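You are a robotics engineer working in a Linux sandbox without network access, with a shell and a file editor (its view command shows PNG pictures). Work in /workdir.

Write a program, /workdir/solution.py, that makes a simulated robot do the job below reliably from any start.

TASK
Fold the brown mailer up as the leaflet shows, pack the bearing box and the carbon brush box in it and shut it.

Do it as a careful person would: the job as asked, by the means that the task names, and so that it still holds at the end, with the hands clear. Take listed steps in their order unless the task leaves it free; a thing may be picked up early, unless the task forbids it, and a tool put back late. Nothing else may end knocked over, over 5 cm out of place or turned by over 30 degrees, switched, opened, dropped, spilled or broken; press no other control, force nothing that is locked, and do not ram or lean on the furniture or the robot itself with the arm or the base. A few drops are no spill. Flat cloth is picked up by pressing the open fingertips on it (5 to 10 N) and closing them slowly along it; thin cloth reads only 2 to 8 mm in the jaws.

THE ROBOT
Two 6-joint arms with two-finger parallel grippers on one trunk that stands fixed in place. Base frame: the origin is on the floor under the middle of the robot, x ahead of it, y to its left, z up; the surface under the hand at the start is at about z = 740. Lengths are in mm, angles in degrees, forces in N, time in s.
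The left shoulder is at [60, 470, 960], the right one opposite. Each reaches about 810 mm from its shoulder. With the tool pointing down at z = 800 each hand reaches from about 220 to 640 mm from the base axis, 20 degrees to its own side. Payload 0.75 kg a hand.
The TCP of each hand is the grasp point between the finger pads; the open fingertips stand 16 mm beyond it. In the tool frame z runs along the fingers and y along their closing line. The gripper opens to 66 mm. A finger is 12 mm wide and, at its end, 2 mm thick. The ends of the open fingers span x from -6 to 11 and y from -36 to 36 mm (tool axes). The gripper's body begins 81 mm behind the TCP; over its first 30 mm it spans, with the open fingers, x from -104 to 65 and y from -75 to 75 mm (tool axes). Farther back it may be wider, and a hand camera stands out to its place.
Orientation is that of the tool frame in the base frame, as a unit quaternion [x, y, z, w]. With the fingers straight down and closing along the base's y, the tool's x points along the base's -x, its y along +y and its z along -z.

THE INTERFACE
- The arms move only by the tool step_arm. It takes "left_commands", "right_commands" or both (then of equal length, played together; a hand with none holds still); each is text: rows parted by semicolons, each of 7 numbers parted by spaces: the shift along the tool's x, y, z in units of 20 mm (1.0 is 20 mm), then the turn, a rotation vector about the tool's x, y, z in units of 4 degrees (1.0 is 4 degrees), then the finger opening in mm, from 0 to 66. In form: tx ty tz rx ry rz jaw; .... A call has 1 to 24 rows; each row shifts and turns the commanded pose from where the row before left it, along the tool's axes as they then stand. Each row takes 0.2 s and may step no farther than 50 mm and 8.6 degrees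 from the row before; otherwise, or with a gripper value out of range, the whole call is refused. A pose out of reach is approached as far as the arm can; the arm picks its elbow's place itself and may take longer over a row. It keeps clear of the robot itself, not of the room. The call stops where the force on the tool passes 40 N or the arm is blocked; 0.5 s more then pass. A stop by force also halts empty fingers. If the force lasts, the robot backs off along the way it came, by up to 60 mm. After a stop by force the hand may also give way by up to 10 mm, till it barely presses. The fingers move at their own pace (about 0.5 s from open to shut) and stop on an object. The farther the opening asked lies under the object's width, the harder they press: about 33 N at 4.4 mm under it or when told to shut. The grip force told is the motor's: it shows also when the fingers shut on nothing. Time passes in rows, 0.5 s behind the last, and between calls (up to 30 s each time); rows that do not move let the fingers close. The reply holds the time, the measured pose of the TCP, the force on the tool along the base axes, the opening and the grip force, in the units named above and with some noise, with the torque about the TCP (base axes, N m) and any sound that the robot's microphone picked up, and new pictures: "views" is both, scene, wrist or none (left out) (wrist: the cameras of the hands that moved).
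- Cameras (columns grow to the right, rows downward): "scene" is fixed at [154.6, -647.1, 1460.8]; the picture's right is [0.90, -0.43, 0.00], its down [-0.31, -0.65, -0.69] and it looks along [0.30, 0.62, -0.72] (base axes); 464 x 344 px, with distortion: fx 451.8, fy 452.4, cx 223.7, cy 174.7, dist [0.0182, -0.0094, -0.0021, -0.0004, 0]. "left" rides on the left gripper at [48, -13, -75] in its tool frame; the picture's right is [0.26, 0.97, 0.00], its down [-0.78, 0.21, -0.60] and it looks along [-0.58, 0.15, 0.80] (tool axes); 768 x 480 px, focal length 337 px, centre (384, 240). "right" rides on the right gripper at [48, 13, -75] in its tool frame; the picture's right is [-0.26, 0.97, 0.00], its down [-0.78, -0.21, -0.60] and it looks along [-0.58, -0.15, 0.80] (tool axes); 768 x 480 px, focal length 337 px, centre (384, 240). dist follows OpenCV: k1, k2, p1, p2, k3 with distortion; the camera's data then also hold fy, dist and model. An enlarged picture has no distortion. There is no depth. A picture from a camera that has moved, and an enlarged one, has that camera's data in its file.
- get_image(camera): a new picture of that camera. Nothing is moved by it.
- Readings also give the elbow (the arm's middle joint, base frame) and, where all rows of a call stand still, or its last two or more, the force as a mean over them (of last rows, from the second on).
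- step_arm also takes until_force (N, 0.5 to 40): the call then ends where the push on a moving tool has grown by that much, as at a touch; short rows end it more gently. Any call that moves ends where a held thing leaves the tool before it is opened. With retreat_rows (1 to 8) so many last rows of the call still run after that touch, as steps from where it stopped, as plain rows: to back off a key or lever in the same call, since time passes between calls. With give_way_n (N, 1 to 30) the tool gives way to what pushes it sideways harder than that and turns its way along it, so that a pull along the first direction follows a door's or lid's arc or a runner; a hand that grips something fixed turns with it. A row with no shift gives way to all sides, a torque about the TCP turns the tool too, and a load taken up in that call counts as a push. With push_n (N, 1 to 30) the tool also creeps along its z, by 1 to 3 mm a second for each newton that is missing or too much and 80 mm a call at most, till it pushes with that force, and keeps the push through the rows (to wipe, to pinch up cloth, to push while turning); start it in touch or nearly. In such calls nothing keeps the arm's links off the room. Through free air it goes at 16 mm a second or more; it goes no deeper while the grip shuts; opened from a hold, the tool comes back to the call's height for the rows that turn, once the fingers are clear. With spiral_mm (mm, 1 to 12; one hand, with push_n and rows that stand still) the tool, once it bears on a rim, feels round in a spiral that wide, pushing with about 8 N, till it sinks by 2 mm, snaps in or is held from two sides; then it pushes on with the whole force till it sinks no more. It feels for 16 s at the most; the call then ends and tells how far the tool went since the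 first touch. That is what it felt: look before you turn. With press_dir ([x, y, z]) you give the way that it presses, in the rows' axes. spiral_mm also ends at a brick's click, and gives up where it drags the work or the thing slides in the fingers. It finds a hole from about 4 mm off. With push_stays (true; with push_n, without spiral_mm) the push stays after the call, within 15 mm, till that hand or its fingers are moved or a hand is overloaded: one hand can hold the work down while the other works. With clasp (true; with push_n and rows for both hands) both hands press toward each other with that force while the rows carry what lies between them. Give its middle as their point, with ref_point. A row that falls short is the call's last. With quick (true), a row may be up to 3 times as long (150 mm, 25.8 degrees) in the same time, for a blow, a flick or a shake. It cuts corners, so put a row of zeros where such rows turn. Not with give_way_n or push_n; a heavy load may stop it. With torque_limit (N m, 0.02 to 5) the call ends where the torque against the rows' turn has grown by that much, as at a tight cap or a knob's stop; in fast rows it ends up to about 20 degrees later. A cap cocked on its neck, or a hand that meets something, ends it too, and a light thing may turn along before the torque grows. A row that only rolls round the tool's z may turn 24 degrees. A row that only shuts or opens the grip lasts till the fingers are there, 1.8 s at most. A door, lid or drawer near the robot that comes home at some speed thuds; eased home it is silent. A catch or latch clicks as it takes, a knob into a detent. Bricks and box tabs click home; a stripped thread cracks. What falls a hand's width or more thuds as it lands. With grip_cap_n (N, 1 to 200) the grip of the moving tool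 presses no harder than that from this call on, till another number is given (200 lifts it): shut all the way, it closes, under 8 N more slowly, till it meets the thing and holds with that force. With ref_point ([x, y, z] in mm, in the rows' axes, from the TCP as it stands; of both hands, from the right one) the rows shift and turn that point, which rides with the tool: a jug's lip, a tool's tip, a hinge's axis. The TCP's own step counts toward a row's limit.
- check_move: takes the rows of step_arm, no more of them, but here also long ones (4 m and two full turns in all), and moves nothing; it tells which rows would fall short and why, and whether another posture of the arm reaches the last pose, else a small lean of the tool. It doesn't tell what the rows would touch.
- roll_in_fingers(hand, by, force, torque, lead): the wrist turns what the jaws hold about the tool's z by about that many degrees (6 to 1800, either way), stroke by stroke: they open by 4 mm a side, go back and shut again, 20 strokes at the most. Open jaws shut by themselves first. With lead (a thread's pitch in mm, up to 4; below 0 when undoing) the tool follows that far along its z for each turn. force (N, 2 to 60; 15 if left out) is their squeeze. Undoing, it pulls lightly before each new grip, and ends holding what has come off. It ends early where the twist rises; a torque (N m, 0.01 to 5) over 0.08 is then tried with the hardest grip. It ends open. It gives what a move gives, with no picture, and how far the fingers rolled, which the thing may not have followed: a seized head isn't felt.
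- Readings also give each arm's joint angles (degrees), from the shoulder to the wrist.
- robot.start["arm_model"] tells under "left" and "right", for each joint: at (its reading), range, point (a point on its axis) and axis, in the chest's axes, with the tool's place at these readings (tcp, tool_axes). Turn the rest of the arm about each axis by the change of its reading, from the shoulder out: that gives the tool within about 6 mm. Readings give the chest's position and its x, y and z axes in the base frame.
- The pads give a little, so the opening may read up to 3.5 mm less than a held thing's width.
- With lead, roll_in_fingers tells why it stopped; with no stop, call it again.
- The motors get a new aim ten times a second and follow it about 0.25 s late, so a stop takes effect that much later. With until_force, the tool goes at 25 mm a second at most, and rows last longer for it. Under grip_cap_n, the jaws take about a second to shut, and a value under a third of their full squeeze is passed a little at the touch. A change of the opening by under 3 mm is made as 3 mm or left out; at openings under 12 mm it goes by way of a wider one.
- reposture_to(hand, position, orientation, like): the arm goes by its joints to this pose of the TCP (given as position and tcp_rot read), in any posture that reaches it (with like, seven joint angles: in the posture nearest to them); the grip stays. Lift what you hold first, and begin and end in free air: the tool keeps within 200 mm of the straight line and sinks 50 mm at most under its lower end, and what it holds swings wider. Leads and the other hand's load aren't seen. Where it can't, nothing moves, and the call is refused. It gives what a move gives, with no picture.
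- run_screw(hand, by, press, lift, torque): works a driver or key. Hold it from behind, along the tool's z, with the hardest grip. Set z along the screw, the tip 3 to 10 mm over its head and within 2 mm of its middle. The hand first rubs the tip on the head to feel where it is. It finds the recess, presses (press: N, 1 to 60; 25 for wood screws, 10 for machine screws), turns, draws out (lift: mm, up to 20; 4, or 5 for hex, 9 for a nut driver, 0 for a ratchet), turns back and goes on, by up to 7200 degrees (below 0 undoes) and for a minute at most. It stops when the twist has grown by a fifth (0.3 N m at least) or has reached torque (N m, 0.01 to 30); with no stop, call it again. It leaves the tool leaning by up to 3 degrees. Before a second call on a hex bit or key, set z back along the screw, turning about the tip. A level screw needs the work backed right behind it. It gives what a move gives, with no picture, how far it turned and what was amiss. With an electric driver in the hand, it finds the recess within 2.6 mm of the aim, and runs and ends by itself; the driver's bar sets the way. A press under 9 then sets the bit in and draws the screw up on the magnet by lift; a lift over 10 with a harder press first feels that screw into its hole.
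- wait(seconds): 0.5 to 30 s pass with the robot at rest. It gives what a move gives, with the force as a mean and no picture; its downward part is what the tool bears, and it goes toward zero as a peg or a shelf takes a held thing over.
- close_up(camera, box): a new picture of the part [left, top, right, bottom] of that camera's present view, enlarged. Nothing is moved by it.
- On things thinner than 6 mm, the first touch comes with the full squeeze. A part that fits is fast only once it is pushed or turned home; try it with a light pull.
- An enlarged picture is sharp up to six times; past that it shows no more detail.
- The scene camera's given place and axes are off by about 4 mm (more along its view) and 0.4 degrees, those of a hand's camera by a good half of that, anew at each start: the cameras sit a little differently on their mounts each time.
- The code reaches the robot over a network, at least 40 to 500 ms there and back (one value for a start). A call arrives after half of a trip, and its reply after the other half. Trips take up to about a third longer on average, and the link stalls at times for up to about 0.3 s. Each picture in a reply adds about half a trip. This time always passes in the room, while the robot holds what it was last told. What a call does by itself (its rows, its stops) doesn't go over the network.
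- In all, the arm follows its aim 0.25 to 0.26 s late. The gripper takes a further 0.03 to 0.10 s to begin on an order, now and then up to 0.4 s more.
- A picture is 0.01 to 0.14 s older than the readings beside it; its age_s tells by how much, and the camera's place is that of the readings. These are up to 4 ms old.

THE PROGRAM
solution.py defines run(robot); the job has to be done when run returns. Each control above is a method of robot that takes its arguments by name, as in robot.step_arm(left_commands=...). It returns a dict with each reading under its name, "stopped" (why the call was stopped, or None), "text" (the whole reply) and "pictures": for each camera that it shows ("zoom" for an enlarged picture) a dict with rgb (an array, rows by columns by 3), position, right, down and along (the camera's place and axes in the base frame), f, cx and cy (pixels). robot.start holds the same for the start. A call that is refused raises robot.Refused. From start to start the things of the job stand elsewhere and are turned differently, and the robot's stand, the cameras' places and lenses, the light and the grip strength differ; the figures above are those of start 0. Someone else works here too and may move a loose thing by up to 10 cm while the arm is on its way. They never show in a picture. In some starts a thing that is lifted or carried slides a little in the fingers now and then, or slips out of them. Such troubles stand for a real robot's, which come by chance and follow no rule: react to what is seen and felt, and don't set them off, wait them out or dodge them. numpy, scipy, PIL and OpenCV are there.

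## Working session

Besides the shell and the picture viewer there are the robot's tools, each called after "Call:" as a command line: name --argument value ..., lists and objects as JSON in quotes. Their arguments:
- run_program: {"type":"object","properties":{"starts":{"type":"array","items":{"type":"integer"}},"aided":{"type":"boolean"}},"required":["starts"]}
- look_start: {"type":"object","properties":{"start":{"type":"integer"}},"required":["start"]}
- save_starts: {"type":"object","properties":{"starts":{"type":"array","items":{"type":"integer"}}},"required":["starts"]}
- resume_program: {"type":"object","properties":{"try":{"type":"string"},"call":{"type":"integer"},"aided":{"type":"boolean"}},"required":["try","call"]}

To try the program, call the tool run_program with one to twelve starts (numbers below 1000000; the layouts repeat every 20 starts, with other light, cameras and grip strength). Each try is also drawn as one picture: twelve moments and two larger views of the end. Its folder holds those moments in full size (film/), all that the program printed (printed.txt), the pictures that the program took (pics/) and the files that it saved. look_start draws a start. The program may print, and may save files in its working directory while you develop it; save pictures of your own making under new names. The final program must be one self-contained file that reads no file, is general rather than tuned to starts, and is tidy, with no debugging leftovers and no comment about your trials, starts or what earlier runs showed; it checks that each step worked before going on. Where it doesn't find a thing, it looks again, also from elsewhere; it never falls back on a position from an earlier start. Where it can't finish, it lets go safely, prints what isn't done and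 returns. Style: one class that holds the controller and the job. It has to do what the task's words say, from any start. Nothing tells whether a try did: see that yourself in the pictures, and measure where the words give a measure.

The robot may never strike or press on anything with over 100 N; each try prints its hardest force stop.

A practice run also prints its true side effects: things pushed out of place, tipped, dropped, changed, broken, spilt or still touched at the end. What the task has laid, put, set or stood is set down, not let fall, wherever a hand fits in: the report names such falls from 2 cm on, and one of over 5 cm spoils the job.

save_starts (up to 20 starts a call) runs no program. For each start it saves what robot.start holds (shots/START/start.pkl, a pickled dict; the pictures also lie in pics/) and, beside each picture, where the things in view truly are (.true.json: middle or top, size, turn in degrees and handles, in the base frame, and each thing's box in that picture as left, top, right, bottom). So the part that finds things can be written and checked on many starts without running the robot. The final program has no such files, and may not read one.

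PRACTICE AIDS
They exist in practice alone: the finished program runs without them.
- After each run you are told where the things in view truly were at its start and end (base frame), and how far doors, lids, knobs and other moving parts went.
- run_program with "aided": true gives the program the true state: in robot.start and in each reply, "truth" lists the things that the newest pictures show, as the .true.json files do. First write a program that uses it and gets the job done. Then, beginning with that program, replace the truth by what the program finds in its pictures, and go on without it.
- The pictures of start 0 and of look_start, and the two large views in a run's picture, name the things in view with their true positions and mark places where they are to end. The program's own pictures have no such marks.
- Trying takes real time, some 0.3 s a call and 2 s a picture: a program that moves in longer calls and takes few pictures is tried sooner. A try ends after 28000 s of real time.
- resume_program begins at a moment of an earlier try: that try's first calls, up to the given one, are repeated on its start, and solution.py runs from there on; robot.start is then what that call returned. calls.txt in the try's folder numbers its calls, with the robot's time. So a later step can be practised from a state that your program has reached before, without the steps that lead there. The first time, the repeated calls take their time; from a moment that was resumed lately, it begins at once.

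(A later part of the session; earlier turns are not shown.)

```bash
cd /workdir && cat src/dev_hooks.py tools/build.py tools/dv.sh tools/lg.py tools/pv.py tools/ed.py tools/strain.py; cat tools/smoke.py
```

```text
import os, pickle, time
NAMES = {'front wall': 'front', 'back wall': 'back', 'lid': 'lid', 'tuck flap': 'tuck'}
for s_ in HANDS:
    NAMES.update({s_ + ' ' + a: s_ + ' ' + b for a, b in (('front ear', 'front ear'), ('back ear', 'back ear'), ('outer wall', 'outer'), ('wall top', 'top'), ('inner wall', 'inner'), ('lid wing', 'wing'))})
NAMES = {'brown mailer ' + k: v for k, v in NAMES.items()}
def short(n): return ''.join(w[0] for w in n.split()) if ' ' in n else n[0].upper()
def fmt(v, n=0): return '(' + ','.join(f'{x:.{n}f}' for x in v) + ')'
def note(*a):
    with open('dev.txt', 'a') as f: _print(*a, file=f)
_print = print
def print(*a):
    note('PRINT', *a); _print(*a)
class Dev(MailerPacker):
    ncall = 0; W = np.eye(4); stage = ''; op = ''; depth = 0
    def call(s, name, **a):
        try: r = super().call(name, **a)
        except Failed as e: note('REFUSED', name, a, e); raise
        s.ncall += 1
        for t in r.get('truth') or []:
            if r.get('pictures'): s.truth[t['name']] = dict(t, call=s.ncall)
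        if 'out of reach' in r.get('text', ''): note('  ', s.ncall, r['text'][r['text'].index('out of reach'):][:200].split('\n')[0])
        if r.get('heard') or r.get('stopped'): note('  ', s.ncall, r.get('heard') or '', r.get('stopped') or '')
        with open('log.pkl', 'ab') as f:
            pickle.dump(dict(n=s.ncall, name=name, op=s.op, args=a, reply={k: v for k, v in r.items() if k not in ('pictures', 'text', 'truth')}, box=s.box, goal=dict(s.goal), force=dict(s.force),
                             tool={h: s.tool(h) for h in HANDS}, aimed={h: s.aimed(h) for h in HANDS}, jaw=dict(s.jaw)), f)
        return r
    def save(s, rgb, kind, **meta):
        os.makedirs('my', exist_ok=True); f = f'my/{s.ncall:04d}_{kind}'
        cv2.imwrite(f + '.jpg', np.ascontiguousarray(np.asarray(rgb)[:, :, ::-1]).astype(np.uint8), [cv2.IMWRITE_JPEG_QUALITY, 97, cv2.IMWRITE_JPEG_SAMPLING_FACTOR, cv2.IMWRITE_JPEG_SAMPLING_FACTOR_444])
        pickle.dump(dict(meta, box=s.box, angles=dict(s.angles), seen=dict(s.seen), truth=dict(s.truth), W=s.W, op=s.op, n=s.ncall, parked=list(s.parked), goods=dict(s.goods)), open(f + '.pkl', 'wb'))
    def picture(s, hand):
        v = super().picture(hand); s.save(v['rgb'], hand, view={k: x for k, x in v.items() if k != 'rgb'}, q=s.joints(hand), errors=s.errors[hand], tool=s.tool(hand)); return v
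    def true_place(s, name='brown mailer'):
        t = s.truth[name]; return s.W @ on_bench(*t['centre'][:2], t['yaw'])
    def peek(s, tag=''):
        c = s.scene; v = dict(c, eye=frame(square(np.array([c['right'], c['down'], c['along']]).T), c['position'])); P = apply(s.box, (0, 20, 50)); u = project(v, P); w = 230 * c['f'] / np.linalg.norm(P - v['eye'][:3, 3])
        r = s.call('close_up', camera='scene', box=[int(x) for x in (max(0, u[0] - w), max(0, u[1] - w * .75), min(464, u[0] + w), min(344, u[1] + w * .75))])
        s.save(r['pictures']['zoom']['rgb'], 'zoom')
        if s.truth:
            B = inverse(s.box); t = s.truth['brown mailer']
            note('   peek', s.ncall, tag, ' '.join(f"{short(v)}{s.truth[k]['now']:.0f}" for k, v in NAMES.items() if s.truth.get(k, {}).get('call') == s.ncall), 'box', fmt(np.array(place_of(B @ s.true_place()))), 'tilt', t['tilt'],
                 *[f"{h[0]}F{fmt(B[:3, :3] @ s.reply[h + '_force'])} w{s.reply[h + '_grip_width']:.0f} err{fmt(B[:3, :3] @ apply(s.tool(h) - s.aimed(h), TIP))}" for h in HANDS if h not in s.parked])
    def sweep(s, hand, pose, keys, step=10):
        if s.op not in OPT.get('peek', '').split(','): return super().sweep(hand, pose, keys, step)
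        for a, b in zip(keys, keys[1:]): super().sweep(hand, pose, [a, b], step); s.peek(fmt(b[:5]))
    def calibrate(s):
        super().calibrate()
        if s.truth: s.W = np.eye(4); s.W = s.box @ inverse(s.true_place())
        note('  errors', fmt(s.errors['left'], 1), fmt(s.errors['right'], 1), 'W', fmt(place_of(s.W), 1))
    def look(s, worked=()):
        n0 = s.ncall; expected = dict(s.angles); trouble = None
        try: super().look(worked)
        except Failed as e:
            if not OPT.get('truth'): raise
            note('  LOOK FAILED'); s.survey(); s.box = s.true_place()
        text = f'  look {s.ncall} t{s.reply["time_s"]:.0f} ' + fmt(place_of(s.box)) + (' off' + fmt(place_of(inverse(s.true_place()) @ s.box), 1) if s.truth else '')
        for k, v in NAMES.items():
            t = s.truth.get(k); fresh = t and t['call'] > n0
            if v in worked or (fresh and abs(t['now'] - s.angles[v]) > 4) or (not fresh and abs(expected[v] - s.angles[v]) > 4): text += f" {short(v)}{s.angles[v]:.0f}" + (f"/{t['now']:.0f}" if fresh else '/?')
            if OPT.get('truth') and (fresh or 'ear' in v): s.angles[v] = s.seen[v] = t['now'] if fresh else expected[v]
        note(text)
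    def spot_note(s, name):
        if s.goods.get(name) is not None and name in s.truth:
            d = np.array(place_of(inverse(s.true_place(name)) @ s.goods[name])); d[2] = (d[2] + 45) % 90 - 45
            note('  ', name, fmt(place_of(s.goods[name])), 'off', fmt(d, 1), 'age', s.ncall - s.truth[name]['call'])
    def find(s, name): super().find(name); s.spot_note(name)
    def is_packed(s, name):
        ok = super().is_packed(name)
        note('   packed?', name, ok, 'truly', fmt(place_of(inverse(s.box) @ s.true_place(name)), 1) if name in s.truth else ''); s.spot_note(name); return ok
    def choose_sites(s): super().choose_sites(); note('   lead', s.lead)
    def attempt(s, action, worked=()):
        s.op = getattr(action, 'func', action).__name__
        d = {k: v for k, v in s.__dict__.items() if k not in ('robot', 'views', 'bench')}; d['reply'] = {k: v for k, v in s.reply.items() if k != 'pictures'}
        os.makedirs('state', exist_ok=True); pickle.dump(d, open(f'state/{s.ncall}.pkl', 'wb'))
        note(f'[{s.ncall}]', s.op, *[a for a in getattr(action, 'args', ()) if isinstance(a, str)], *[short(w) for w in worked], f'try{s.tries}')
        super().attempt(action, worked)
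STAGES = ['prepare', 'raise_walls', 'turn_ears_in', 'roll_sides', 'pack', 'close']
def staged(name):
    def f(s):
        if s.stage and STAGES.index(name) < STAGES.index(s.stage): return
        if STAGES.index(name) > STAGES.index(OPT.get('last', 'close')): raise Failed('dev stop')
        s.stage = name; getattr(MailerPacker, name)(s)
    return f
for n_ in STAGES: setattr(Dev, n_, staged(n_))
def run(robot):
    t = time.process_time()
    if OPT.get('resume'):
        folder, n = next(r.split('/') for r in OPT['resume'].split(',') if r.split('/')[0].split('_')[1] == os.getcwd().split('_')[-1])
        s = Dev.__new__(Dev); s.__dict__.update(pickle.load(open(f'/workdir/runs/{folder}/state/{n}.pkl', 'rb')))
        s.robot = robot; s.reply.update(robot.start); s.bench = []; s.survey()
    else:
        s = Dev(robot); s.truth = {t['name']: dict(t, call=0) for t in robot.start.get('truth', [])}; s.scene = {k: v for k, v in robot.start['pictures']['scene'].items() if k != 'rgb'}
    try:
        exec(OPT.get('do', 's.run()'))
    except Exception:
        import traceback; print(traceback.format_exc()[-900:])
    note('cpu', round(time.process_time() - t), 'time', s.reply['time_s'], 'calls', s.ncall)
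"""build.py [dev [resume state pkl] [first stage] [last stage]] -> solution.py"""
import sys,glob
s=''.join(open(f).read() for f in sorted(glob.glob('/workdir/src/[0-9]_*.py')))
if len(sys.argv)>1 and sys.argv[1]=='dev':
    s+='\n\nOPT=%r\n'%dict(a.split('=',1) for a in sys.argv[2:])+open('/workdir/src/dev_hooks.py').read()
open('/workdir/solution.py','w').write(s); compile(s,'solution.py','exec'); print(len(s.split('\n')),'lines')
#!/bin/bash
# dv.sh run [from call]: compact dev.txt
for d in /workdir/runs/$1*; do echo "== $(basename $d)"; sed -e 's/: the force on the tool passed its limit at/ F/; s/ (the readings are from after the stop)//; s/; the commanded pose is now the measured one//; s/the held thing left the tool/left tool/' $d/dev.txt | grep -v "^PRINT Trouble: a move was stopped\|^  errors" | awk -v from=${2:-0} '/^\[/{n=substr($1,2)+0; if(n>=from)on=1} on' | sed -e ':a;N;$!ba;s/\n  */ |/g' | cut -c1-${3:-330}; done
"""lg.py RUNFOLDER from to : per call, for hands that moved: tip in mailer frame, miss, force felt, push, jaw, width, grip"""
import sys,pickle,glob
exec(open('/workdir/src/1_head.py').read())
def load(run):
    d=glob.glob(f'/workdir/runs/{run}*')[0]; L=[]
    with open(d+'/log.pkl','rb') as f:
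        while True:
            try: L.append(pickle.load(f))
            except EOFError: return L
def f(v,n=0): return '('+','.join(f'{x:.{n}f}' for x in v)+')'
if __name__=='__main__':
  for e in load(sys.argv[1]):
    if int(sys.argv[2])<=e['n']<=int(sys.argv[3]) and (e['name'] not in('get_image','close_up','wait') or e['args'].get('seconds',0)>1):
        r=e['reply']; B=inverse(e['box']); t=f"{e['n']} {r['time_s']:.0f} {e['name'][:4]}"
        for h in HANDS:
            if h+'_commands' in e['args'] or e['args'].get('hand')==h or (len(sys.argv)>4 and e['name']!='get_image'):
                t+=f" {h[0]}{f(apply(B@e['tool'][h],TIP))} e{f(B[:3,:3]@apply(e['tool'][h]-e['aimed'][h],TIP),1)} F{f(B[:3,:3]@r[h+'_force'])} p{f(B[:3,:3]@e['force'][h])} j{e['jaw'][h]:.0f}/{r[h+'_grip_width']:.1f} g{r[h+'_finger_force']:.0f}"
        print(t,(r.get('stopped') or '')[:50],r.get('heard') or '')
import sys,glob,pickle,time,json; sys.path[:0]=['/workdir/tools']
exec(open('/workdir/src/1_head.py').read()+open('/workdir/src/2_see.py').read())
from mont import mont
np.set_printoptions(suppress=True,precision=2,linewidth=200)
def cam(c): return frame(square(np.array([c["right"], c["down"], c["along"]]).T), c["position"])
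def shot(s,k):
    c=json.load(open(f'/workdir/shots/{s}/pics/000_{k}.json')); c['rgb']=cv2.imread(f'/workdir/shots/{s}/pics/000_{k}.png')[:,:,::-1].astype(np.float32); c['eye']=cam(c); return c
def truth(s):
    T={}
    for f in glob.glob(f'/workdir/shots/{s}/pics/*.true.json'):
        j=json.load(open(f))
        for t in (j if isinstance(j,list) else j.get('things',j)): T[t['name']]=t
    return T
def overlay(view,shape,pose,angles={},zoom=None):
    F=pose@np.array(list(fold(angles,shape).values())); I=view['rgb'].clip(0,255).astype(np.uint8).copy(); t=tint(view,shape['colour'])
    I[t['hidden']>0]//=2
    sl,P,uv,n=contour(view,shape,F); g,ok=edge_gaps(t['paint'],uv,n,2.5)
    for u,o,gg in zip(uv,ok,g): cv2.circle(I,(int(round(u[0])),int(round(u[1]))),1,(0,200,0) if o and abs(gg)<1.5 else (255,0,0),-1)
    if zoom:
        u=project(view,pose[:3,3]); I=cv2.getRectSubPix(I,(zoom,zoom),(float(u[0]),float(u[1])))
    return I
def pose3(T): return np.r_[T[:2,3],np.degrees(np.arctan2(T[1,0],T[0,0]))]
def my(run,n=None):
    """saved pictures of a run: list of meta dicts with view (rgb loaded lazily by get)"""
    d=glob.glob(f'/workdir/runs/{run}*')[0]
    return sorted(f[:-4] for f in glob.glob(d+'/my/*.pkl') if n is None or int(f.split('/')[-1][:4]) in n)
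def get(f):
    m=pickle.load(open(f+'.pkl','rb')); v=dict(m.get('view',{}),rgb=cv2.imread(f+'.jpg')[:,:,::-1].astype(np.float32)); return v,m
def sub(p,*pairs):
    p='/workdir/src/'+p; s=open(p).read()
    for a,b in pairs:
        assert s.count(a)==1,(a,s.count(a))
        s=s.replace(a,b)
    open(p,'w').write(s)
def block(p,start,end,new):
    """replaces from start up to (not including) end"""
    p='/workdir/src/'+p; s=open(p).read(); assert s.count(start)==1,(start,s.count(start)); i=s.index(start); j=s.index(end,i+1) if end else len(s)
    open(p,'w').write(s[:i]+new+s[j:])
import sys; sys.argv=['x']; __name__='lib'
exec(open('/workdir/tools/dry2.py').read())
def trial(op,x,y,yaw,angles):
    r=Fake(17); c=r.c=Dry(r); c.spent=0; c.op=''; c.box=c.site=on_bench(x,y,yaw); c.angles.update(angles); c.seen=dict(c.angles)
    for h in HANDS: c.park(h)
    c.check_unmoved=lambda h:None; c.worst.clear()
    try: op(c)
    except Failed as e: return '   FAIL    '
    w=c.worst; return f"{w['strain']:3.0f}/{w['q5']:3.0f}/{w['apart']:3.0f}"
A0=dict(back=24); A1=dict(back=24,front=24,**{'left inner':24,'right inner':24}); A2=A1|dict(front=88); A3=A2|dict(back=88); A4=A3|{f'{h} {e} ear':88 for h in HANDS for e in('front','back')}
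A5=A4|{f'{h} {e}':90 for h in HANDS for e in('outer','top','inner')}
OPS=dict(lcrease=(lambda c:c.start_crease([('left',vec(207.4,0,0))],EX,56,8,25,2),A0),rcrease=(lambda c:c.start_crease([('right',vec(207.4,0,0))],EX,56,8,25,2),A0),
 fcrease=(lambda c:c.start_crease(list(product(HANDS,[vec(60,-111.4,0)])),-EY,55),A0),front=(lambda c:c.front_wall(),A1),lift=(lambda c:c.lift_lid(),A2),back=(lambda c:c.back_wall(),A2|dict(back=45)),
 lears=(lambda c:c.ears('left'),A3),rears=(lambda c:c.ears('right'),A3),lside=(lambda c:c.side_wall('left'),A4),rside=(lambda c:c.side_wall('right'),A4),
 tuck=(lambda c:c.tuck(),A5),rwing=(lambda c:c.wing('right'),A5),lwing=(lambda c:c.wing('left'),A5),shut=(lambda c:c.shut(),A5))
def table(ops,poses):
    print('strain/q5/apart   ',*[f'{o:>11}' for o in ops])
    for p in poses: print(f'{str(p):19}',*[trial(OPS[o][0],*p,OPS[o][1]) for o in ops])
"""smoke.py [layout] [calls]: runs the built solution.py (dev or not) on the fake robot for a while, in /tmp/smoke"""
import sys,os,shutil,runpy
args=sys.argv[1:]; __name__='lib'
exec(open('/workdir/tools/dry2.py').read())
shutil.rmtree('/tmp/smoke',ignore_errors=True); os.makedirs('/tmp/smoke'); os.chdir('/tmp/smoke')
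G=runpy.run_path('/workdir/solution.py'); n=int(args[0]) if args else 17
class R(Fake):
    def reply(s):
        if s.calls>int(args[1] if len(args)>1 else 150): raise SystemExit
        return dict(super().reply(),time_s=s.t)
    def tr(s):
        T=truth(n); T['brown mailer'].update(centre=list(s.box[:3,3]),tilt=0); return [dict(t,now=t.get('now',0)) for t in T.values()]
    def get_image(s,camera): return dict(super().get_image(camera),truth=s.tr())
    def close_up(s,camera,box): return dict(stopped=None,text='',pictures={'zoom':dict(rgb=np.zeros((30,30,3),np.uint8))},truth=s.tr())
r=R(n); r.start['truth']=r.tr(); C=G['MailerPacker']; old=C.__init__
def init(s,robot): robot.c=s; old(s,robot)
C.__init__=init
try: G['run'](r)
except SystemExit: pass
if os.path.exists('dev.txt'): print(open('dev.txt').read()[:2500])
```

```bash
cd /workdir && tools/dv.sh 067 600 1500; python3 tools/lg.py 067_start17 688 735 all
```

```text
== 067_start17
[618] side_wall left try0 |peek 629 (1,0,0,24,52) F90 B87 lfe89 lbe90 lo0 lt1 li22 lw1 rfe90 rbe88 ro0 rt1 box (2,-1,-0) tilt 0 lF(-5,-2,1) w66 err(-1,2,0) rF(-9,8,24) w0 err(1,-2,-0) |peek 631 (1,12,8,34,52) F90 B87 lfe89 lbe90 lo13 lt6 li32 lw1 rfe90 rbe88 ro0 rt1 box (2,-1,-0) tilt 0 lF(-1,1,-3) w60 err(-1,1,0) rF(-10,7,24) w0 err(0,-3,-0) |peek 633 (1,35,14,42,38) F90 B87 lfe89 lbe90 lo32 lt12 li44 lw1 rfe90 rbe88 ro0 rt1 box (2,-2,1) tilt 0 lF(-5,-2,1) w40 err(-2,2,-1) rF(-9,7,25) w0 err(1,-3,-0) |peek 635 (1,65,14,44,38) F90 B87 L-1 lfe89 lbe90 lo62 lt12 li46 lw1 rfe90 rbe88 ro0 box (2,-2,1) tilt 0 lF(-5,-3,2) w26 err(-1,2,2) rF(-8,7,23) w0 err(1,-3,-0) |peek 637 (1,92,14,44,38) F90 B87 L-1 lfe90 lbe90 lo90 lt11 li45 lw1 rfe90 rbe88 ro0 box (2,-2,1) tilt 0 lF(-4,-2,1) w26 err(-0,1,2) rF(-9,6,23) w0 err(1,-3,0) |peek 640 (-1,60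,8,34,16) F90 B87 lfe90 lbe90 lo66 lt3 li26 lw1 rfe90 rbe88 ro0 rt1 box (3,-2,1) tilt 0 lF(-3,-2,0) w66 err(0,-0,0) rF(-7,6,24) w0 err(2,-3,-0) |peek 642 (-1,90,15,42,14) F90 B87 lfe90 lbe90 lo90 lt10 li37 lw1 rfe90 rbe88 ro0 rt1 box (3,-2,-0) tilt 0 lF(-6,-4,4) w66 err(-0,-2,-1) rF(-6,6,22) w0 err(2,-3,-0) |peek 644 (-1,90,45,42,14) F90 B87 lfe90 lbe90 lo90 lt33 li48 lw1 rfe90 rbe88 ro0 rt1 box (3,-2,-0) tilt 0 lF(-3,-4,7) w66 err(-1,-2,-0) rF(-8,6,21) w0 err(2,-4,-0) |peek 646 (-1,90,75,42,14) F90 B87 lfe89 lbe89 lo85 lt83 li44 lw1 rfe90 rbe88 ro0 rt1 box (3,-2,-0) tilt 0 lF(2,-2,8) w66 err(-5,-1,-2) rF(-8,5,22) w0 err(2,-4,-0) |peek 648 (-1,90,9
[673] lock_side left try0 |look 688 t1114 (379,0,-87) off(1.0,-0.9,-0.8) lt83/91
[688] side_wall right try0 |peek 700 (1,0,0,24,52) F90 B88 lfe90 lbe90 lo90 lt91 li88 rfe90 rbe88 ro0 rt1 ri24 box (-3,-1,1) tilt 0 lF(9,6,24) w0 err(-2,-2,-0) rF(2,-4,1) w66 err(2,-1,-0) |peek 702 (1,12,8,34,52) F90 B88 lfe90 lbe90 lo90 lt91 li88 rfe90 rbe88 ro12 rt6 ri35 box (-3,-1,1) tilt 0 lF(9,6,24) w0 err(-2,-2,-0) rF(2,-0,-4) w60 err(1,-0,-1) |peek 704 (1,35,14,42,38) F90 lfe90 lbe90 lo90 lt91 li88 rfe90 rbe88 ro31 rt11 ri45 rw-0 box (-3,-1,1) tilt 0 lF(8,5,25) w0 err(-2,-2,-0) rF(3,0,-1) w40 err(3,1,-2) |peek 706 (1,65,14,44,38) F90 B88 lfe90 lbe90 lo90 lt91 li88 rfe90 ro63 rt11 ri46 rw-0 box (-4,-1,1) tilt 0 lF(8,6,24) w0 err(-3,-2,-0) rF(5,-4,2) w26 err(1,0,1) |peek 708 (1,92,14,44,38) F90 L-1 lfe90 lbe90 lo90 lt91 li88 rfe90 ro90 rt11 ri44 rw-0 box (-4,-2,1) tilt 0 lF(8,5,24) w0 err(-3,-2,-0) rF(5,-4,1) w26 err(-1,1,3) |peek 711 (-1,60,8,34,16) F90 B88 lfe90 lbe90 lo90 lt91 li88 rfe90 rbe88 ro66 rt3 ri27 box (-4,-2,1) tilt 0 lF(8,5,24) w0 err(-3,-2,-0) rF(3,-4,1) w66 err(-1,-0,1) |peek 713 (-1,90,15,42,14) F90 lfe90 lbe90 lo90 lt91 li88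 rfe90 rbe90 ro90 rt10 ri36 rw-0 box (-4,-2,1) tilt 0 lF(5,4,26) w0 err(-3,-2,-0) rF(6,-1,2) w66 err(-0,-3,-0) |peek 715 (-1,90,45,42,14) F90 lfe90 lbe90 lo90 lt91 li88 rfe90 rbe90 ro90 rt32 ri49 rw-0 box (-4,-2,1) tilt 0 lF(7,5,23) w0 err(-3,-2,-0) rF(4,-3,8) w66 err(-0,-2,-0) |peek 717 (-1,90,75,42,14) F90 B88 lfe90 lbe90 lo90 lt91 li88 rfe90 rbe89 ro85 rt82 ri45 box (-4,-2,1) tilt 0 lF(7,4,23) w0 err(-3,-2,-0) rF(-2,-1,7) w66 err(
[752] lock_side right try0 |LOOK FAILED |look 781 t1264 (347,-20,-112) off(0.0,0.0,-0.0)
cpu 4 time 1263.7 calls 781
689 1119 repo l(-152,-45,171) e(0.6,-0.0,0.8) F(-3,-4,0) p(0,0,0) j66/66.0 g0 r(225,-50,269) e(1.0,-1.3,2.8) F(-0,1,0) p(0,0,0) j66/66.0 g0  
690 1120 repo l(-52,-31,122) e(-0.9,-0.2,1.0) F(-3,-2,1) p(0,0,0) j66/66.0 g0 r(225,-50,269) e(1.0,-1.4,2.9) F(-1,1,-0) p(0,0,0) j66/66.0 g0  
691 1123 step l(-28,-25,18) e(0.4,0.2,1.8) F(-5,-2,2) p(0,0,0) j0/0.0 g17 r(225,-50,269) e(1.0,-1.4,3.0) F(-0,0,-2) p(0,0,0) j66/66.0 g0  
694 1126 step l(-26,-24,7) e(1.8,1.1,2.2) F(-1,-2,1) p(0,0,0) j0/0.0 g16 r(225,-50,269) e(1.1,-1.4,3.1) F(-0,0,-0) p(0,0,0) j66/66.0 g0  
695 1128 step l(-29,-26,5) e(-1.0,-1.0,-0.1) F(10,4,16) p(0,0,-20) j0/0.0 g17 r(225,-50,269) e(1.1,-1.4,3.2) F(-0,1,-1) p(0,0,0) j66/66.0 g0  
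696 1129 step l(-29,-26,5) e(-1.2,-1.1,-0.1) F(10,8,22) p(0,0,-26) j0/0.0 g16 r(225,-50,269) e(1.1,-1.4,3.3) F(-0,1,-1) p(0,0,0) j66/66.0 g0  
697 1132 repo l(-29,-26,5) e(-1.5,-1.5,-0.0) F(11,7,24) p(0,0,-26) j0/0.0 g16 r(198,-3,93) e(-0.5,-0.2,0.2) F(2,-3,1) p(0,0,0) j66/66.0 g0  
698 1134 step l(-30,-27,5) e(-1.7,-1.6,-0.0) F(11,8,24) p(0,0,-26) j0/0.0 g17 r(174,-4,17) e(-0.8,-0.9,0.7) F(3,-3,0) p(0,0,0) j66/66.0 g0  
699 1136 step l(-30,-27,5) e(-1.8,-1.7,-0.1) F(9,6,24) p(0,0,-26) j0/0.0 g16 r(170,-4,16) e(1.5,-0.9,-0.0) F(2,-4,1) p(0,0,0) j66/66.0 g0  
701 1138 step l(-30,-27,5) e(-2.0,-1.8,-0.1) F(9,6,24) p(0,0,-26) j0/0.0 g17 r(154,-5,48) e(0.8,-0.3,-1.0) F(2,-0,-4) p(0,0,0) j60/60.5 g1  
703 1140 step l(-30,-27,5) e(-2.4,-1.5,-0.1) F(8,5,25) p(0,0,-26) j0/0.0 g16 r(127,-7,78) e(2.9,0.8,-2.3) F(3,0,-1) p(0,0,0) j40/40.2 g1  
705 1143 step l(-31,-27,5) e(-2.6,-1.6,-0.2) F(8,6,24) p(0,0,-26) j0/0.0 g16 r(86,-10,95) e(0.8,0.5,1.1) F(5,-4,2) p(0,0,0) j26/26.5 g1  
707 1146 step l(-31,-27,5) e(-2.7,-1.8,-0.2) F(8,5,24) p(0,0,-26) j0/0.0 g16 r(44,-9,89) e(-0.6,0.7,3.0) F(5,-4,1) p(0,0,0) j26/26.5 g0  
709 1152 step l(-31,-27,5) e(-2.8,-2.2,-0.1) F(7,4,24) p(0,0,-26) j0/0.0 g16 r(196,-16,41) e(-0.3,-0.3,1.3) F(3,-3,2) p(0,0,0) j66/66.0 g0  
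710 1154 step l(-31,-27,5) e(-2.9,-2.2,-0.1) F(8,5,24) p(0,0,-26) j0/0.0 g17 r(154,-14,66) e(-1.1,-0.3,0.7) F(3,-4,1) p(-1,-0,-0) j66/66.0 g0  
712 1157 step l(-31,-27,5) e(-3.1,-2.2,-0.1) F(5,4,26) p(0,0,-26) j0/0.0 g16 r(113,-14,66) e(-0.0,-2.7,-0.4) F(6,-1,2) p(-3,0,-5) j66/65.5 g0  
714 1159 step l(-31,-27,5) e(-3.2,-2.3,-0.1) F(7,5,23) p(0,0,-26) j0/0.0 g16 r(107,-13,58) e(-0.1,-2.5,-0.0) F(4,-3,8) p(-0,0,-8) j66/66.0 g0  
716 1161 step l(-31,-27,5) e(-3.2,-2.3,-0.1) F(7,4,23) p(0,0,-26) j0/0.0 g17 r(109,-13,46) e(4.1,-2.2,-1.7) F(-2,-1,7) p(4,-0,-7) j66/66.0 g0  
718 1164 step l(-31,-27,5) e(-3.2,-2.3,-0.1) F(6,4,23) p(0,0,-26) j0/0.0 g17 r(108,-12,44) e(2.8,-0.7,3.3) F(-2,-2,10) p(5,-0,-5) j66/66.0 g0  
720 1166 step l(-31,-27,5) e(-3.3,-2.4,-0.1) F(6,3,25) p(0,0,-26) j0/0.0 g16 r(86,-11,22) e(4.2,0.5,-0.5) F(3,-3,3) p(3,0,-3) j48/48.2 g0  
722 1168 step l(-31,-28,5) e(-3.4,-2.5,-0.1) F(7,5,23) p(0,0,-26) j0/0.0 g17 r(82,-11,21) e(-2.2,0.2,5.7) F(1,-3,5) p(3,0,-1) j26/27.0 g2  
724 1170 step l(-31,-27,5) e(-3.1,-2.2,0.6) F(-1,-1,1) p(0,0,-26) j0/0.0 g0 r(81,-11,22) e(-5.2,0.3,6.6) F(-0,-1,6) p(0,0,0) j3/20.0 g18 stopped in row 2 (left hand): the force on the too 
725 1171 step l(-32,-28,5) e(-0.9,-0.7,-0.2) F(-1,-1,0) p(0,0,0) j0/0.0 g0 r(81,-11,22) e(0.0,0.0,0.0) F(-0,1,4) p(0,0,0) j3/19.8 g18  
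726 1173 step l(-27,-26,27) e(3.8,0.8,10.1) F(2,1,-3) p(0,0,0) j0/0.0 g0 r(81,-11,22) e(-0.1,0.0,0.1) F(-1,0,2) p(0,0,0) j3/19.5 g17  
727 1174 step l(-52,-30,132) e(2.7,2.5,10.9) F(3,3,-1) p(0,0,0) j0/0.0 g0 r(81,-11,22) e(0.1,-0.0,0.1) F(-0,1,3) p(0,0,0) j3/19.2 g17  
728 1176 step l(-53,-30,132) e(2.0,2.1,10.8) F(4,2,-2) p(0,0,0) j0/0.0 g0 r(77,-9,31) e(-3.5,1.8,9.1) F(-3,3,-2) p(0,0,0) j31/31.8 g1  
729 1177 step l(-53,-30,132) e(1.7,2.0,10.9) F(3,3,-2) p(0,0,0) j0/0.0 g0 r(76,-9,44) e(-4.7,2.0,10.2) F(1,-1,-3) p(0,0,0) j31/31.8 g1  
730 1179 step l(-53,-30,132) e(1.1,2.0,10.8) F(3,2,-2) p(0,0,0) j0/0.0 g0 r(77,-10,152) e(-2.4,0.7,10.1) F(-0,-0,-3) p(0,0,0) j31/32.2 g2  
731 1182 repo l(-229,-22,267) e(-0.3,0.9,1.3) F(2,3,-1) p(0,0,0) j0/0.0 g0 r(76,-10,154) e(-3.1,1.1,12.2) F(1,0,-3) p(0,0,0) j31/32.0 g1  
732 1183 step l(-229,-23,269) e(0.0,0.5,2.4) F(1,2,-1) p(0,0,0) j66/66.0 g0 r(76,-10,155) e(-3.5,1.0,12.8) F(-1,1,-2) p(0,0,0) j31/32.0 g2  
733 1188 repo l(-230,-23,268) e(-0.5,0.1,2.2) F(0,2,-1) p(0,0,0) j66/66.0 g0 r(225,-48,267) e(-0.2,0.8,1.2) F(-0,4,-0) p(0,0,0) j31/31.2 g0  
734 1189 step l(-230,-23,268) e(-0.5,-0.1,2.2) F(2,2,-0) p(0,0,0) j66/66.0 g0 r(226,-47,267) e(0.4,0.9,0.9) F(-1,4,-1) p(0,0,0) j66/66.0 g0  
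```

```bash
cd /workdir && cat tools/dry2.py; ls runs | tail -20; tools/dv.sh 066 0 260
```

```text
"""dry2.py layouts... : runs src with a fake robot that does as told and renders plain pictures"""
import sys,glob,pickle,time,json,os
sys.path[:0]=['/workdir/tools']
exec(''.join(open(f).read() for f in sorted(glob.glob('/workdir/src/[0-9]_*.py'))))
from scipy.spatial import cKDTree
np.set_printoptions(suppress=True,precision=1,linewidth=200)
def truth(s):
    T={}
    for f in glob.glob(f'/workdir/shots/{s}/pics/*.true.json'):
        j=json.load(open(f))
        for t in (j if isinstance(j,list) else j.get('things',j)): T[t['name']]=t
    return T
DENSE=np.array([(x,y,z) for b in BLOCKS[1:] for x in np.linspace(*b[:2],6) for y in np.linspace(*b[2:4],7) for z in np.linspace(*b[4:],5)]+[(5,0,16),(5,0,0)])
class Fake:
    class Refused(Exception): pass
    def __init__(s,n):
        s.start=pickle.load(open(f'/workdir/shots/{n}/start.pkl','rb')); T=truth(n); t=T['brown mailer']; s.rng=np.random.default_rng(n)
        s.box=on_bench(*t['centre'][:2],t['yaw']); s.angles={}; s.t=0; s.calls=0; s.pics=0
        s.goods={k:on_bench(*T[k]['centre'][:2],T[k]['yaw']+90) for k in GOODS}
        s.err={h:ARM_SPREAD*s.rng.normal(size=20)*.7 for h in HANDS}; s.held=None; s.shorts=[340,430,240,240,440,330,285,365,440,330,240,380,440,285,245,335,350,440,450,340][n]
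    def reply(s):
        c=s.c; r=dict(stopped=None,text=''); s.calls+=1
        for h in HANDS:
            T=c.chain(h,c.goal[h])[0]; j=c.jaw[h]
            w=j+4 if j>20 and j<66 else j
            if j==25: w=34
            if j==0 and s.held: w=GOODS[s.held][0]['size'][0]
            r.update({h+'_position':T[:3,3],h+'_tcp_rot':to_quaternion(T[:3,:3]),h+'_joint angles':np.insert(c.goal[h],2,0),h+'_force':-c.force[h],h+'_grip_width':w,h+'_finger_force':8})
        return r
    def step_arm(s,**a):
        for h in HANDS:
            if h+'_commands' in a:
                R=np.array([r.split() for r in a[h+'_commands'].split(';')],float); assert len(R)<=24 and np.linalg.norm(R[:,:3],axis=1).max()<2.5 and np.linalg.norm(R[:,3:6],axis=1).max()<2.15 and 0<=R[:,6].min() and R[:,6].max()<=66,R
        s.t+=.2*len(R)+.8; return s.reply()
    def reposture_to(s,**a): json.dumps(a); s.t+=3.5; return s.reply()
    def wait(s,seconds): s.t+=seconds+.3; return s.reply()
    def get_image(s,camera):
        s.pics+=1; s.t+=.4; c=s.c; v=dict(f=337,cx=384,cy=240,eye=c.eye(camera,c.goal[camera],s.err[camera]),rgb=np.full((480,768,3),140,np.float32))
        def put(shape,F,col):
            m=cv2.resize(shadow(v,shape,F,2).astype(np.float32),(768,480),interpolation=cv2.INTER_AREA)[...,None]; v['rgb']=v['rgb']*(1-m)+m*np.float32(col)
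        put(small_box(270,300,10,''),on_bench(430,s.shorts+150,0)[None],(70,90,130)); put(small_box(500,300,.1,''),on_bench(450,s.shorts-730-150,0)[None],(90,125,100))
        put(MAILER,s.box@np.array(list(fold(s.angles).values())),(170,140,105))
        for k,T in s.goods.items():
            w,l,h=GOODS[k][0]['size']; put(GOODS[k][0],T[None],(50,80,170) if k[0]=='b' else (220,120,50)); put(small_box(w-14,l-14,.1,''),(T@frame(p=h*EZ))[None],(200,200,200))
        return dict(stopped=None,text='',pictures={camera:dict(f=337,cx=384,cy=240,rgb=v['rgb'].astype(np.uint8))})
POSES=[]
class Dry(MailerPacker):
    worst={}; quiet=False
    def arm(s,h):
        T,_,J=s.chain(h,s.goal[h],s.errors[h]); f=unit(J[4]-J[2]); a=unit(np.cross(f,EZ)); b=np.cross(f,a)
        return np.r_[apply(T,DENSE),[J[4]-f*t+38*(a*np.cos(k)+b*np.sin(k)) for t in range(0,240,30) for k in np.arange(0,6.28,.78)]]
    def order(s,h,q,f):
        t=time.process_time(); w=s.worst
        w['q5']=min(w.get('q5',99),abs(q[4])); w['strain']=max(w.get('strain',-99),s.strain(h,[(s.chain(h,q,s.errors[h])[0],)])); s.spent+=time.process_time()-t
        return super().order(h,q,f)
    def call(s,name,**a):
        t=time.process_time(); w=s.worst
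        if name!='get_image': w['apart']=min(w.get('apart',999),cKDTree(s.arm('left')).query(s.arm('right'))[0].min())
        if name=='step_arm':
            for h in HANDS:
                if h+'_commands' in a and s.aimed(h)[2,3]<900: POSES.append((s.op,h,s.goal[h]))
        r=super().call(name,**a); s.spent+=time.process_time()-t; return r
    def swing(s,h,q):
        t=time.process_time(); ob=s.obstacles(h); m=np.min([s.room(h,v,ob) for v in np.linspace(s.goal[h],q,12)[1:-1]],0); s.worst['swing']=min(s.worst.get('swing',99),m[1:].min()); s.spent+=time.process_time()-t
        super().swing(h,q)
    def carry(s,name,target):
        s.robot.held=name; super().carry(name,target); s.robot.held=None; s.robot.goods[name]=s.to_true(target); s.note+=f' {name[:4]}->{np.array(place_of(target)).round()}'
    def to_true(s,T): return on_bench(*place_of(s.W@T))@frame(p=EZ*(T[2,3]-TABLE))
    def calibrate(s):
        super().calibrate(); s.W=s.robot.box@inverse(s.box)
    def look(s,worked=()):
        ears={n:a for n,a in s.angles.items() if 'ear' in n}; super().look(worked); s.angles.update(ears); s.seen.update(ears)
    def choose_sites(s): super().choose_sites(); s.note=s.lead
    def lock_side(s,h): super().lock_side(h); s.clicks+=2
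    def attempt(s,action,worked=()):
        s.op=getattr(action,'func',action).__name__; s.worst.clear(); s.note=''; t0=s.robot.t
        def act():
            action()
            if s.op=='start_crease': s.robot.angles.update({n:23 for n in worked})
            else: s.robot.angles.update({n:a for n,a in s.angles.items() if a!=s.seen[n]})
            if s.op in('drag','shift'): s.robot.box=s.to_true(s.box)
        super().attempt(act,worked)
        bad={n:round(a-s.robot.angles.get(n,0)) for n,a in s.angles.items() if abs(a-s.robot.angles.get(n,0))>4}
        w={k:int(v) for k,v in s.worst.items()}
        if not s.quiet or w.get('q5',99)<10 or w.get('strain',0)>12 or w.get('apart',99)<(2 if s.op=='side_wall' else 14) or w.get('swing',99)<10 or bad or s.note or s.op=='drag':
            print(f' {s.op} {list(worked)[:1]} {s.robot.t-t0:.0f}s',w,np.array(place_of(s.box)).round(),bad or '',s.note)
if __name__=='__main__':
    for n in sys.argv[1:]:
        r=Fake(int(n)); c=r.c=Dry(r); c.spent=0; c.quiet=len(sys.argv)>2; t=time.process_time(); print('layout',n,np.array(place_of(r.box)).round()); c.run()
        print(f' sim {r.t:.0f}s calls {r.calls} pics {r.pics} cpu {time.process_time()-t-c.spent:.0f}')
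    pickle.dump(POSES,open('/tmp/poses.pkl','wb'))
059_start17
060_start17
061_start17
062_start17
063_start17
064_start17
064_start18
064_start2
064_start3
064_start6
064_start9
065_start17
065_start2
065_start6
065_start9
066_start17
066_start18
066_start2
066_start3
067_start17
== 066_start17
[0] calibrate try0 |look 76 t100 (342,22,-87) off(0.2,-0.4,-0.1)
[76] start_crease B try0 |98  stopped in row 3 (left hand): left tool |look 108 t146 (333,22,-85) off(0.2,-1.2,-0.4) B12/?
[108] start_crease B try1 |look 138 t191 (323,22,-85) off(0.3,-0.9,-0.0) B22/?
[138] choose_sites try0 |lead left |look 158 t218 (323,22,-85) off(-0.2,-0.6,-0.1)
[158] make_room bearing box try0 |bearing box (441,350,81) off (-1.1,0.7,-0.5) age 0 |look 185 t261 (323,22,-85) off(-0.1,-0.4,-0.1)
[185] make_room bearing box try1 |bearing box (420,393,1) off (1.5,1.5,-0.3) age 0 |look 194 t273 (323,22,-85) off(0.2,-0.4,-0.1)
[194] make_room carbon brush box try0 |carbon brush box (426,-277,112) off (-2.7,-0.5,-0.3) age 0 |look 203 t287 (323,22,-85) off(0.0,-0.6,-0.1)
[203] drag try0 |look 221 t315 (365,10,-91) off(0.7,-0.4,-0.8)
[221] start_crease li try0 |244  stopped in row 3 (left hand): left tool |look 254 t367 (366,4,-90) off(0.7,-0.8,-0.4) li18/21
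[254] start_crease ri try0 |look 286 t416 (368,14,-90) off(0.1,-0.8,-0.3) ri22/22
[286] drag try0 |look 306 t446 (387,28,-78) off(0.5,-0.8,-0.1)
[306] start_crease F try0 |look 330 t481 (387,28,-78) off(0.8,-0.7,0.1) F4/?
[330] start_crease F try1 |352  stopped in row 3 (left hand): left tool |look 362 t527 (396,29,-78) off(1.0,-1.2,-0.3) F20/?
[362] front_wall right F try0 |look 397 t591 (396,31,-77) off(0.2,-0.7,-0.0) F92/?
[397] lift_lid left B try0 |look 426 t647 (395,29,-77) off(1.0,-0.3,-0.3) B35/?
[426] lift_lid left B try1 |look 455 t703 (394,27,-77) off(-0.1,-0.2,-0.1) B38/?
[455] lift_lid left B try2 |look 483 t758 (392,26,-77) off(0.1,-1.0,-0.2) B39/?
[483] back_wall left B try0 |look 516 t823 (390,25,-76) off(0.8,-0.1,-0.4) B87/?
[516] shift try0 |look 536 t856 (385,0,-87) off(-0.0,-0.5,-0.4)
[536] ears left lfe lbe try0 |look 574 t932 (384,-4,-88) off(0.8,-0.8,0.1) lfe71/? lbe94/?
[574] ears right rfe rbe try0 |look 614 t1011 (383,1,-87) off(0.2,-0.1,0.0) rfe93/90 rbe96/?
[614] side_wall left lo lt li try0 |look 654 t1085 (380,-2,-87) off(1.1,-1.2,-0.8) lo50/50 lt62/57 li69/37
[654] side_wall left lo lt li try1 |675  stopped in row 8 (left hand) F 40 N |look 690 t1152 (379,-6,-88) off(-0.2,-0.1,-0.5) lo50/50 lt43/57 li51/36
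[690] side_wall left lo lt li try2 |711  stopped in row 8 (left hand) F 40 N |look 726 t1220 (378,-10,-88) off(0.7,-0.5,-0.3) lo50/? lt53/57 li40/36
[726] side_wall left lo lt li try3 |748  stopped in row 8 (left hand) F 40 N |look 763 t1287 (377,-13,-89) off(0.3,-0.6,-1.0) lo50/50 lt64/57 li50/36
PRINT Stopped, as bending the left outer and the left top and the left inner didn't work. Not done: rolling the side walls over, packing the two boxes, shutting the lid.
cpu 19 time 1287.4 calls 763
== 066_start18
[0] calibrate try0 |look 78 t91 (350,138,-93) off(0.0,0.0,-0.1)
[78] start_crease B try0 |look 109 t136 (341,140,-92) off(0.4,0.2,-0.6) B14/?
[109] choose_sites try0 |lead left |look 129 t158 (340,139,-92) off(0.7,-0.4,-0.6)
[129] make_room bearing box try0 |bearing box (472,331,39) off (0.7,-2.0,-0.7) age 0
PRINT Trouble: the bearing box is no longer where it was |look 145 t177 (341,140,-92) off(0.3,0.1,-0.6)
[145] make_room bearing box try1 |bearing box (472,330,39) off (0.3,-2.2,-0.7) age 0
PRINT Trouble: the bearing box is no longer where it was |look 161 t196 (341,139,-92) off(0.6,0.1,-0.6)
[161] make_room bearing box try2 |bearing box (472,331,39) off (0.6,-2.3,-0.6) age 0
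PRINT Trouble: the bearing box is no longer where it was |look 177 t215 (341,139,-92) off(0.4,0.1,-0.7)
[177] make_room bearing box try3 |bearing box (472,331,39) off (0.5,-2.0,-0.6) age 0
PRINT Trouble: the bearing box is no longer where it was |look 193 t233 (340,139,-92) off(0.5,-0.1,-0.6)
[193] make_room bearing box try4 |bearing box (472,331,39) off (0.5,-2.2,-0.6) age 0
PRINT Trouble: the bearing box is no longer where it was |look 209 t252 (341,139,-92) off(0.5,0.1,-0.6)
PRINT Stopped, as moving the bearing box aside didn't work. Not done: starting the creases, raising the front and back walls, turning the ears in, rolling the side walls over, packing the two boxes, shutting the lid.
cpu 11 time 252.0 calls 209
== 066_start2
[0] calibrate try0 |look 78 t91 (343,-143,-105) off(-0.1,0.3,0.0)
[78] start_crease B try0 |look 109 t132 (339,-141,-106) off(0.4,-0.1,0.5) B8/9
[109] start_crease B try1 |131  stopped in row 3 (right hand): left tool |look 141 t174 (324,-139,-107) off(0.6,0.0,-0.0) B20/20
[141] choose_sites try0 |lead right |look 161 t197 (324,-139,-107) off(0.6,0.0,0.0)
[161] make_room bearing box try0 |bearing box (417,165,4) off (-0.9,-2.5,0.7) age 0 |look 190 t238 (324,-139,-107) off(1.0,0.3,-0.0)
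[190] make_room bearing box try1 |bearing box (523,232,-0) off (-1.3,0.9,0.2) age 0 |look 199 t250 (324,-139,-107) off(0.6,0.2,-0.0)
[199] make_room carbon brush box try0 |carbon brush box (421,-438,87) off (-2.0,-1.2,0.2) age 0 |look 208 t260 (324,-139,-107) off(0.6,0.3,-0.0)
[208] drag try0 |look 226 t288 (365,-9,-90) off(-0.3,-0.9,0.1)
[226] start_crease li try0 |look 257 t330 (364,-7,-91) off(-0.3,-0.5,-0.0) li19/20
[257] start_crease ri try0 |look 290 t373 (366,-9,-91) off(-0.2,-0.8,0.6) ri19/20
[290] drag try0 |look 309 t401 (391,-31,-102) off(-0.5,-0.7,0.1)
[309] start_crease F try0 |look 336 t436 (392,-29,-102) off(-0.7,-1.4,0.1) F6/?
[336] start_crease F try1 |356  stopped in row 3 (right hand): left tool |look 366 t476 (400,-30,-102) off(-1.1,-1.1,0.6) F18/?
[366] drag try0 |look 385 t503 (388,-31,-102) off(-1.5,-0.8,0.3)
[385] front_wall left F try0 |look 420 t560 (388,-33,-103) off(-0.3,-0.8,0.8) F94/?
[420] lift_lid right B try0 |look 448 t611 (386,-31,-103) off(-0.5,-0.7,0.3) B34/?
[448] lift_lid right B try1 |look 476 t661 (384,-27,-103) off(-0.7,-1.2,0.3) B36/?
[476] lift_lid right B try2 |look 504 t712 (382,-25,-103) off(-0.6,-1.0,0.3) B37/?
[504] lift_lid right B try3 |look 533 t763 (380,-24,-103) off(-0.2,-0.6,0.4) B38/?
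[533] shift try0 |look 548 t784 (388,-29,-102) off(-0.6,-0.7,-0.0)
[548] back_wall right B try0 |look 580 t843 (387,-29,-103) off(-0.3,-1.1,0.2) B87/?
[580] shift try0 |look 602 t870 (386,-11,-88) off(-0.5,-0.6,0.2)
[602] ears left lfe lbe try0 |623  stopped in row 6 (left hand) F 41 N |look 637 t931 (389,-28,-97) off(-0.1,-1.3,0.1) F94/? lfe-14/-14 lbe94/?
[637] shift try1 |look 657 t956 (384,-9,-88) off(-0.5,-0.7,0.6)
[657] ears left lfe lbe try1 |look 696 t1028 (383,-13,-89) off(-0.3,-0.5,0.3) lfe81/92 lbe96/92
[696] ears right rfe rbe try0 |look 736 t1103 (382,-9,-88) off(0.3,-0.8,0.5) rfe90/89 rbe92/85
[736] side_wall left lo lt li try0 |look 777 t1172 (379,-10,-87) off(-0.6,-1.2,-0.1) lo50/50 lt42/56 li91/38
[777] side_wall left lo lt li try1 |798  stopped in row 8 (left hand) F 41 N |look 813 t1233 (380,-14,-88) off(-0.5,-0.9,-0.1) lo50/50 lt38/56 li58/38
[813] side_wall left lo lt li try2 |834  stopped in row 8 (left hand) F 40 N |look 849 t1293 (380,-18,-89) off(-0.4,-0.4,-0.1) lo50/50 lt35/56 li61/38
[849] side_wall left lo lt li try3 |871  stopped in row 8 (left hand) F 40 N |look 886 t1354 (379,-22,-90) off(-0.9,-0.8,0.1) lo50/50 lt37/56 li71/38
PRINT Stopped, as bending the left outer and the left top and the left inner didn't work. Not done: rolling the side walls over, packing the two boxes, shutting the lid.
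cpu 22 time 1354.1 calls 886
== 066_start3
[0] calibrate try0 |look 79 t92 (405,-137,-92) off(-0.3,-0.2,-0.0)
[79] start_crease B try0 |98  stopped in row 3 (right hand): left tool |look 108 t131 (396,-137,-93) off(-0.4,0.4,-0.2) B14/?
[108] choose_sites try0 |lead right |look 128 t154 (396,-137,-93) off(0.2,0.4,-0.2)
[128] make_room bearing box try0 |bearing box (519,159,75) off (2.0,-0.5,0.2) age 0 |look 154 t189 (396,-137,-93) off(-0.5,0.4,-0.1)
[154] make_room bearing box try1 |bearing box (541,189,-0) off (2.0,-0.7,-0.2) age 0 |look 163 t201 (395,-137,-93) off(-0.4,0.1,-0.1)
[163] make_room carbon brush box try0 |carbon brush box (518,-420,29) off (-0.3,2.6,0.6) age 0 |look 172 t211 (396,-137,-93) off(-0.6,0.4,-0.2)
[172] drag try0 |look 190 t238 (365,-9,-90) off(-0.5,0.3,0.4)
[190] start_crease li try0 |210  stopped in row 3 (left hand): left tool |look 220 t281 (366,-16,-89) off(0.2,-0.1,0.6) li15/20
[220] start_crease ri try0 |look 253 t324 (366,-17,-88) off(-0.4,-0.2,0.5) ri18/20
[253] drag try0 |look 271 t350 (390,-30,-102) off(-0.1,-0.1,-0.2)
[271] start_crease F try0 |290  stopped in row 3 (right hand): left tool |look 300 t387 (397,-27,-103) off(0.6,-0.8,0.2) F13/?
[300] start_crease F try1 |look 318 t411 (398,-27,-103) off(0.2,-0.8,0.1) F14/?
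[318] drag try2 |look 335 t437 (390,-30,-102) off(-0.6,-0.2,0.3)
[335] start_crease F try2 |look 352 t459 (391,-30,-102) off(-0.6,-0.4,0.2) F13/?
[352] start_crease F try3 |look 369 t482 (391,-31,-102) off(-0.2,-0.3,0.3) F14/?
[369] start_crease F try4 |look 387 t505 (392,-31,-102) off(-0.2,0.4,0.3) F14/?
[387] start_crease F try5 |look 404 t527 (392,-31,-102) off(0.0,0.3,0.3) F13/?
[404] start_crease F try6 |look 421 t549 (393,-31,-102) off(-1.0,-0.3,0.2) F15/?
[421] start_crease F try7 |look 439 t572 (394,-31,-102) off(-0.8,-0.4,0.2) F16/?
[439] front_wall left F try0 |LOOK FAILED |look 487 t648 (398,-34,-104) off(0.0,0.0,-0.0) F88/88 lfe-25/-15 rfe-25/-15
[487] shift try0 |LOOK FAILED |look 518 t691 (386,-30,-103) off(0.0,0.0,-0.0) F88/76
[518] lift_lid right B try0 |look 546 t740 (384,-27,-101) off(-0.4,-0.1,0.0) B34/?
[546] lift_lid right B try1 |look 575 t791 (382,-25,-101) off(-0.6,-0.2,0.0) B36/?
[575] lift_lid right B try2 |look 604 t841 (381,-23,-101) off(0.1,-0.1,0.2) B38/?
[604] lift_lid right B try3 |look 632 t891 (380,-21,-101) off(-0.6,-0.3,0.1) B39/?
[632] shift try0 |look 650 t915 (388,-29,-102) off(0.0,-0.4,0.2) F88/?
[650] back_wall right B try0 |look 681 t973 (386,-29,-102) off(0.0,0.1,0.6) B87/?
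[681] shift try0 |look 698 t995 (385,-11,-88) off(-0.3,-0.2,0.5)
[698] ears left lfe lbe try0 |look 738 t1067 (384,-14,-89) off(0.1,-0.8,-0.3) lfe68/90 lbe91/88
[738] ears right rfe rbe try0 |look 778 t1140 (384,-10,-88) off(0.2,-0.3,0.1) rfe73/90 rbe92/89
[778] side_wall left lo lt li try0 |look 818 t1207 (382,-11,-87) off(0.3,-0.4,0.6) lo50/50 lt32/56 li99/37
[818] side_wall left lo lt li try1 |840  stopped in row 8 (left hand) F 40 N
REFUSED reposture_to {'hand': 'left', 'position': [342.65663613629056, 236.23406815714043, 1016.3342633228647], 'orientation': [0.6403636417207962, -0.48433852133957705, 0.5052176105277483, 0.31639495748400354], 'like': [14.627925691121437, -11.541094853155535
[855] side_wall left lo lt li try2 |look 895 t1333 (381,-21,-89) off(0.0,0.1,0.4) lo51/51 lt11/13 li74/72
[895] side_wall left lo lt li try3 |look 936 t1400 (381,-24,-89) off(-0.1,0.6,-0.1) lo50/51 lt17/16 li73/74
PRINT Stopped, as bending the left outer and the left top and the left inner didn't work. Not done: rolling the side walls over, packing the two boxes, shutting the lid.
cpu 25 time 1400.4 calls 936
```

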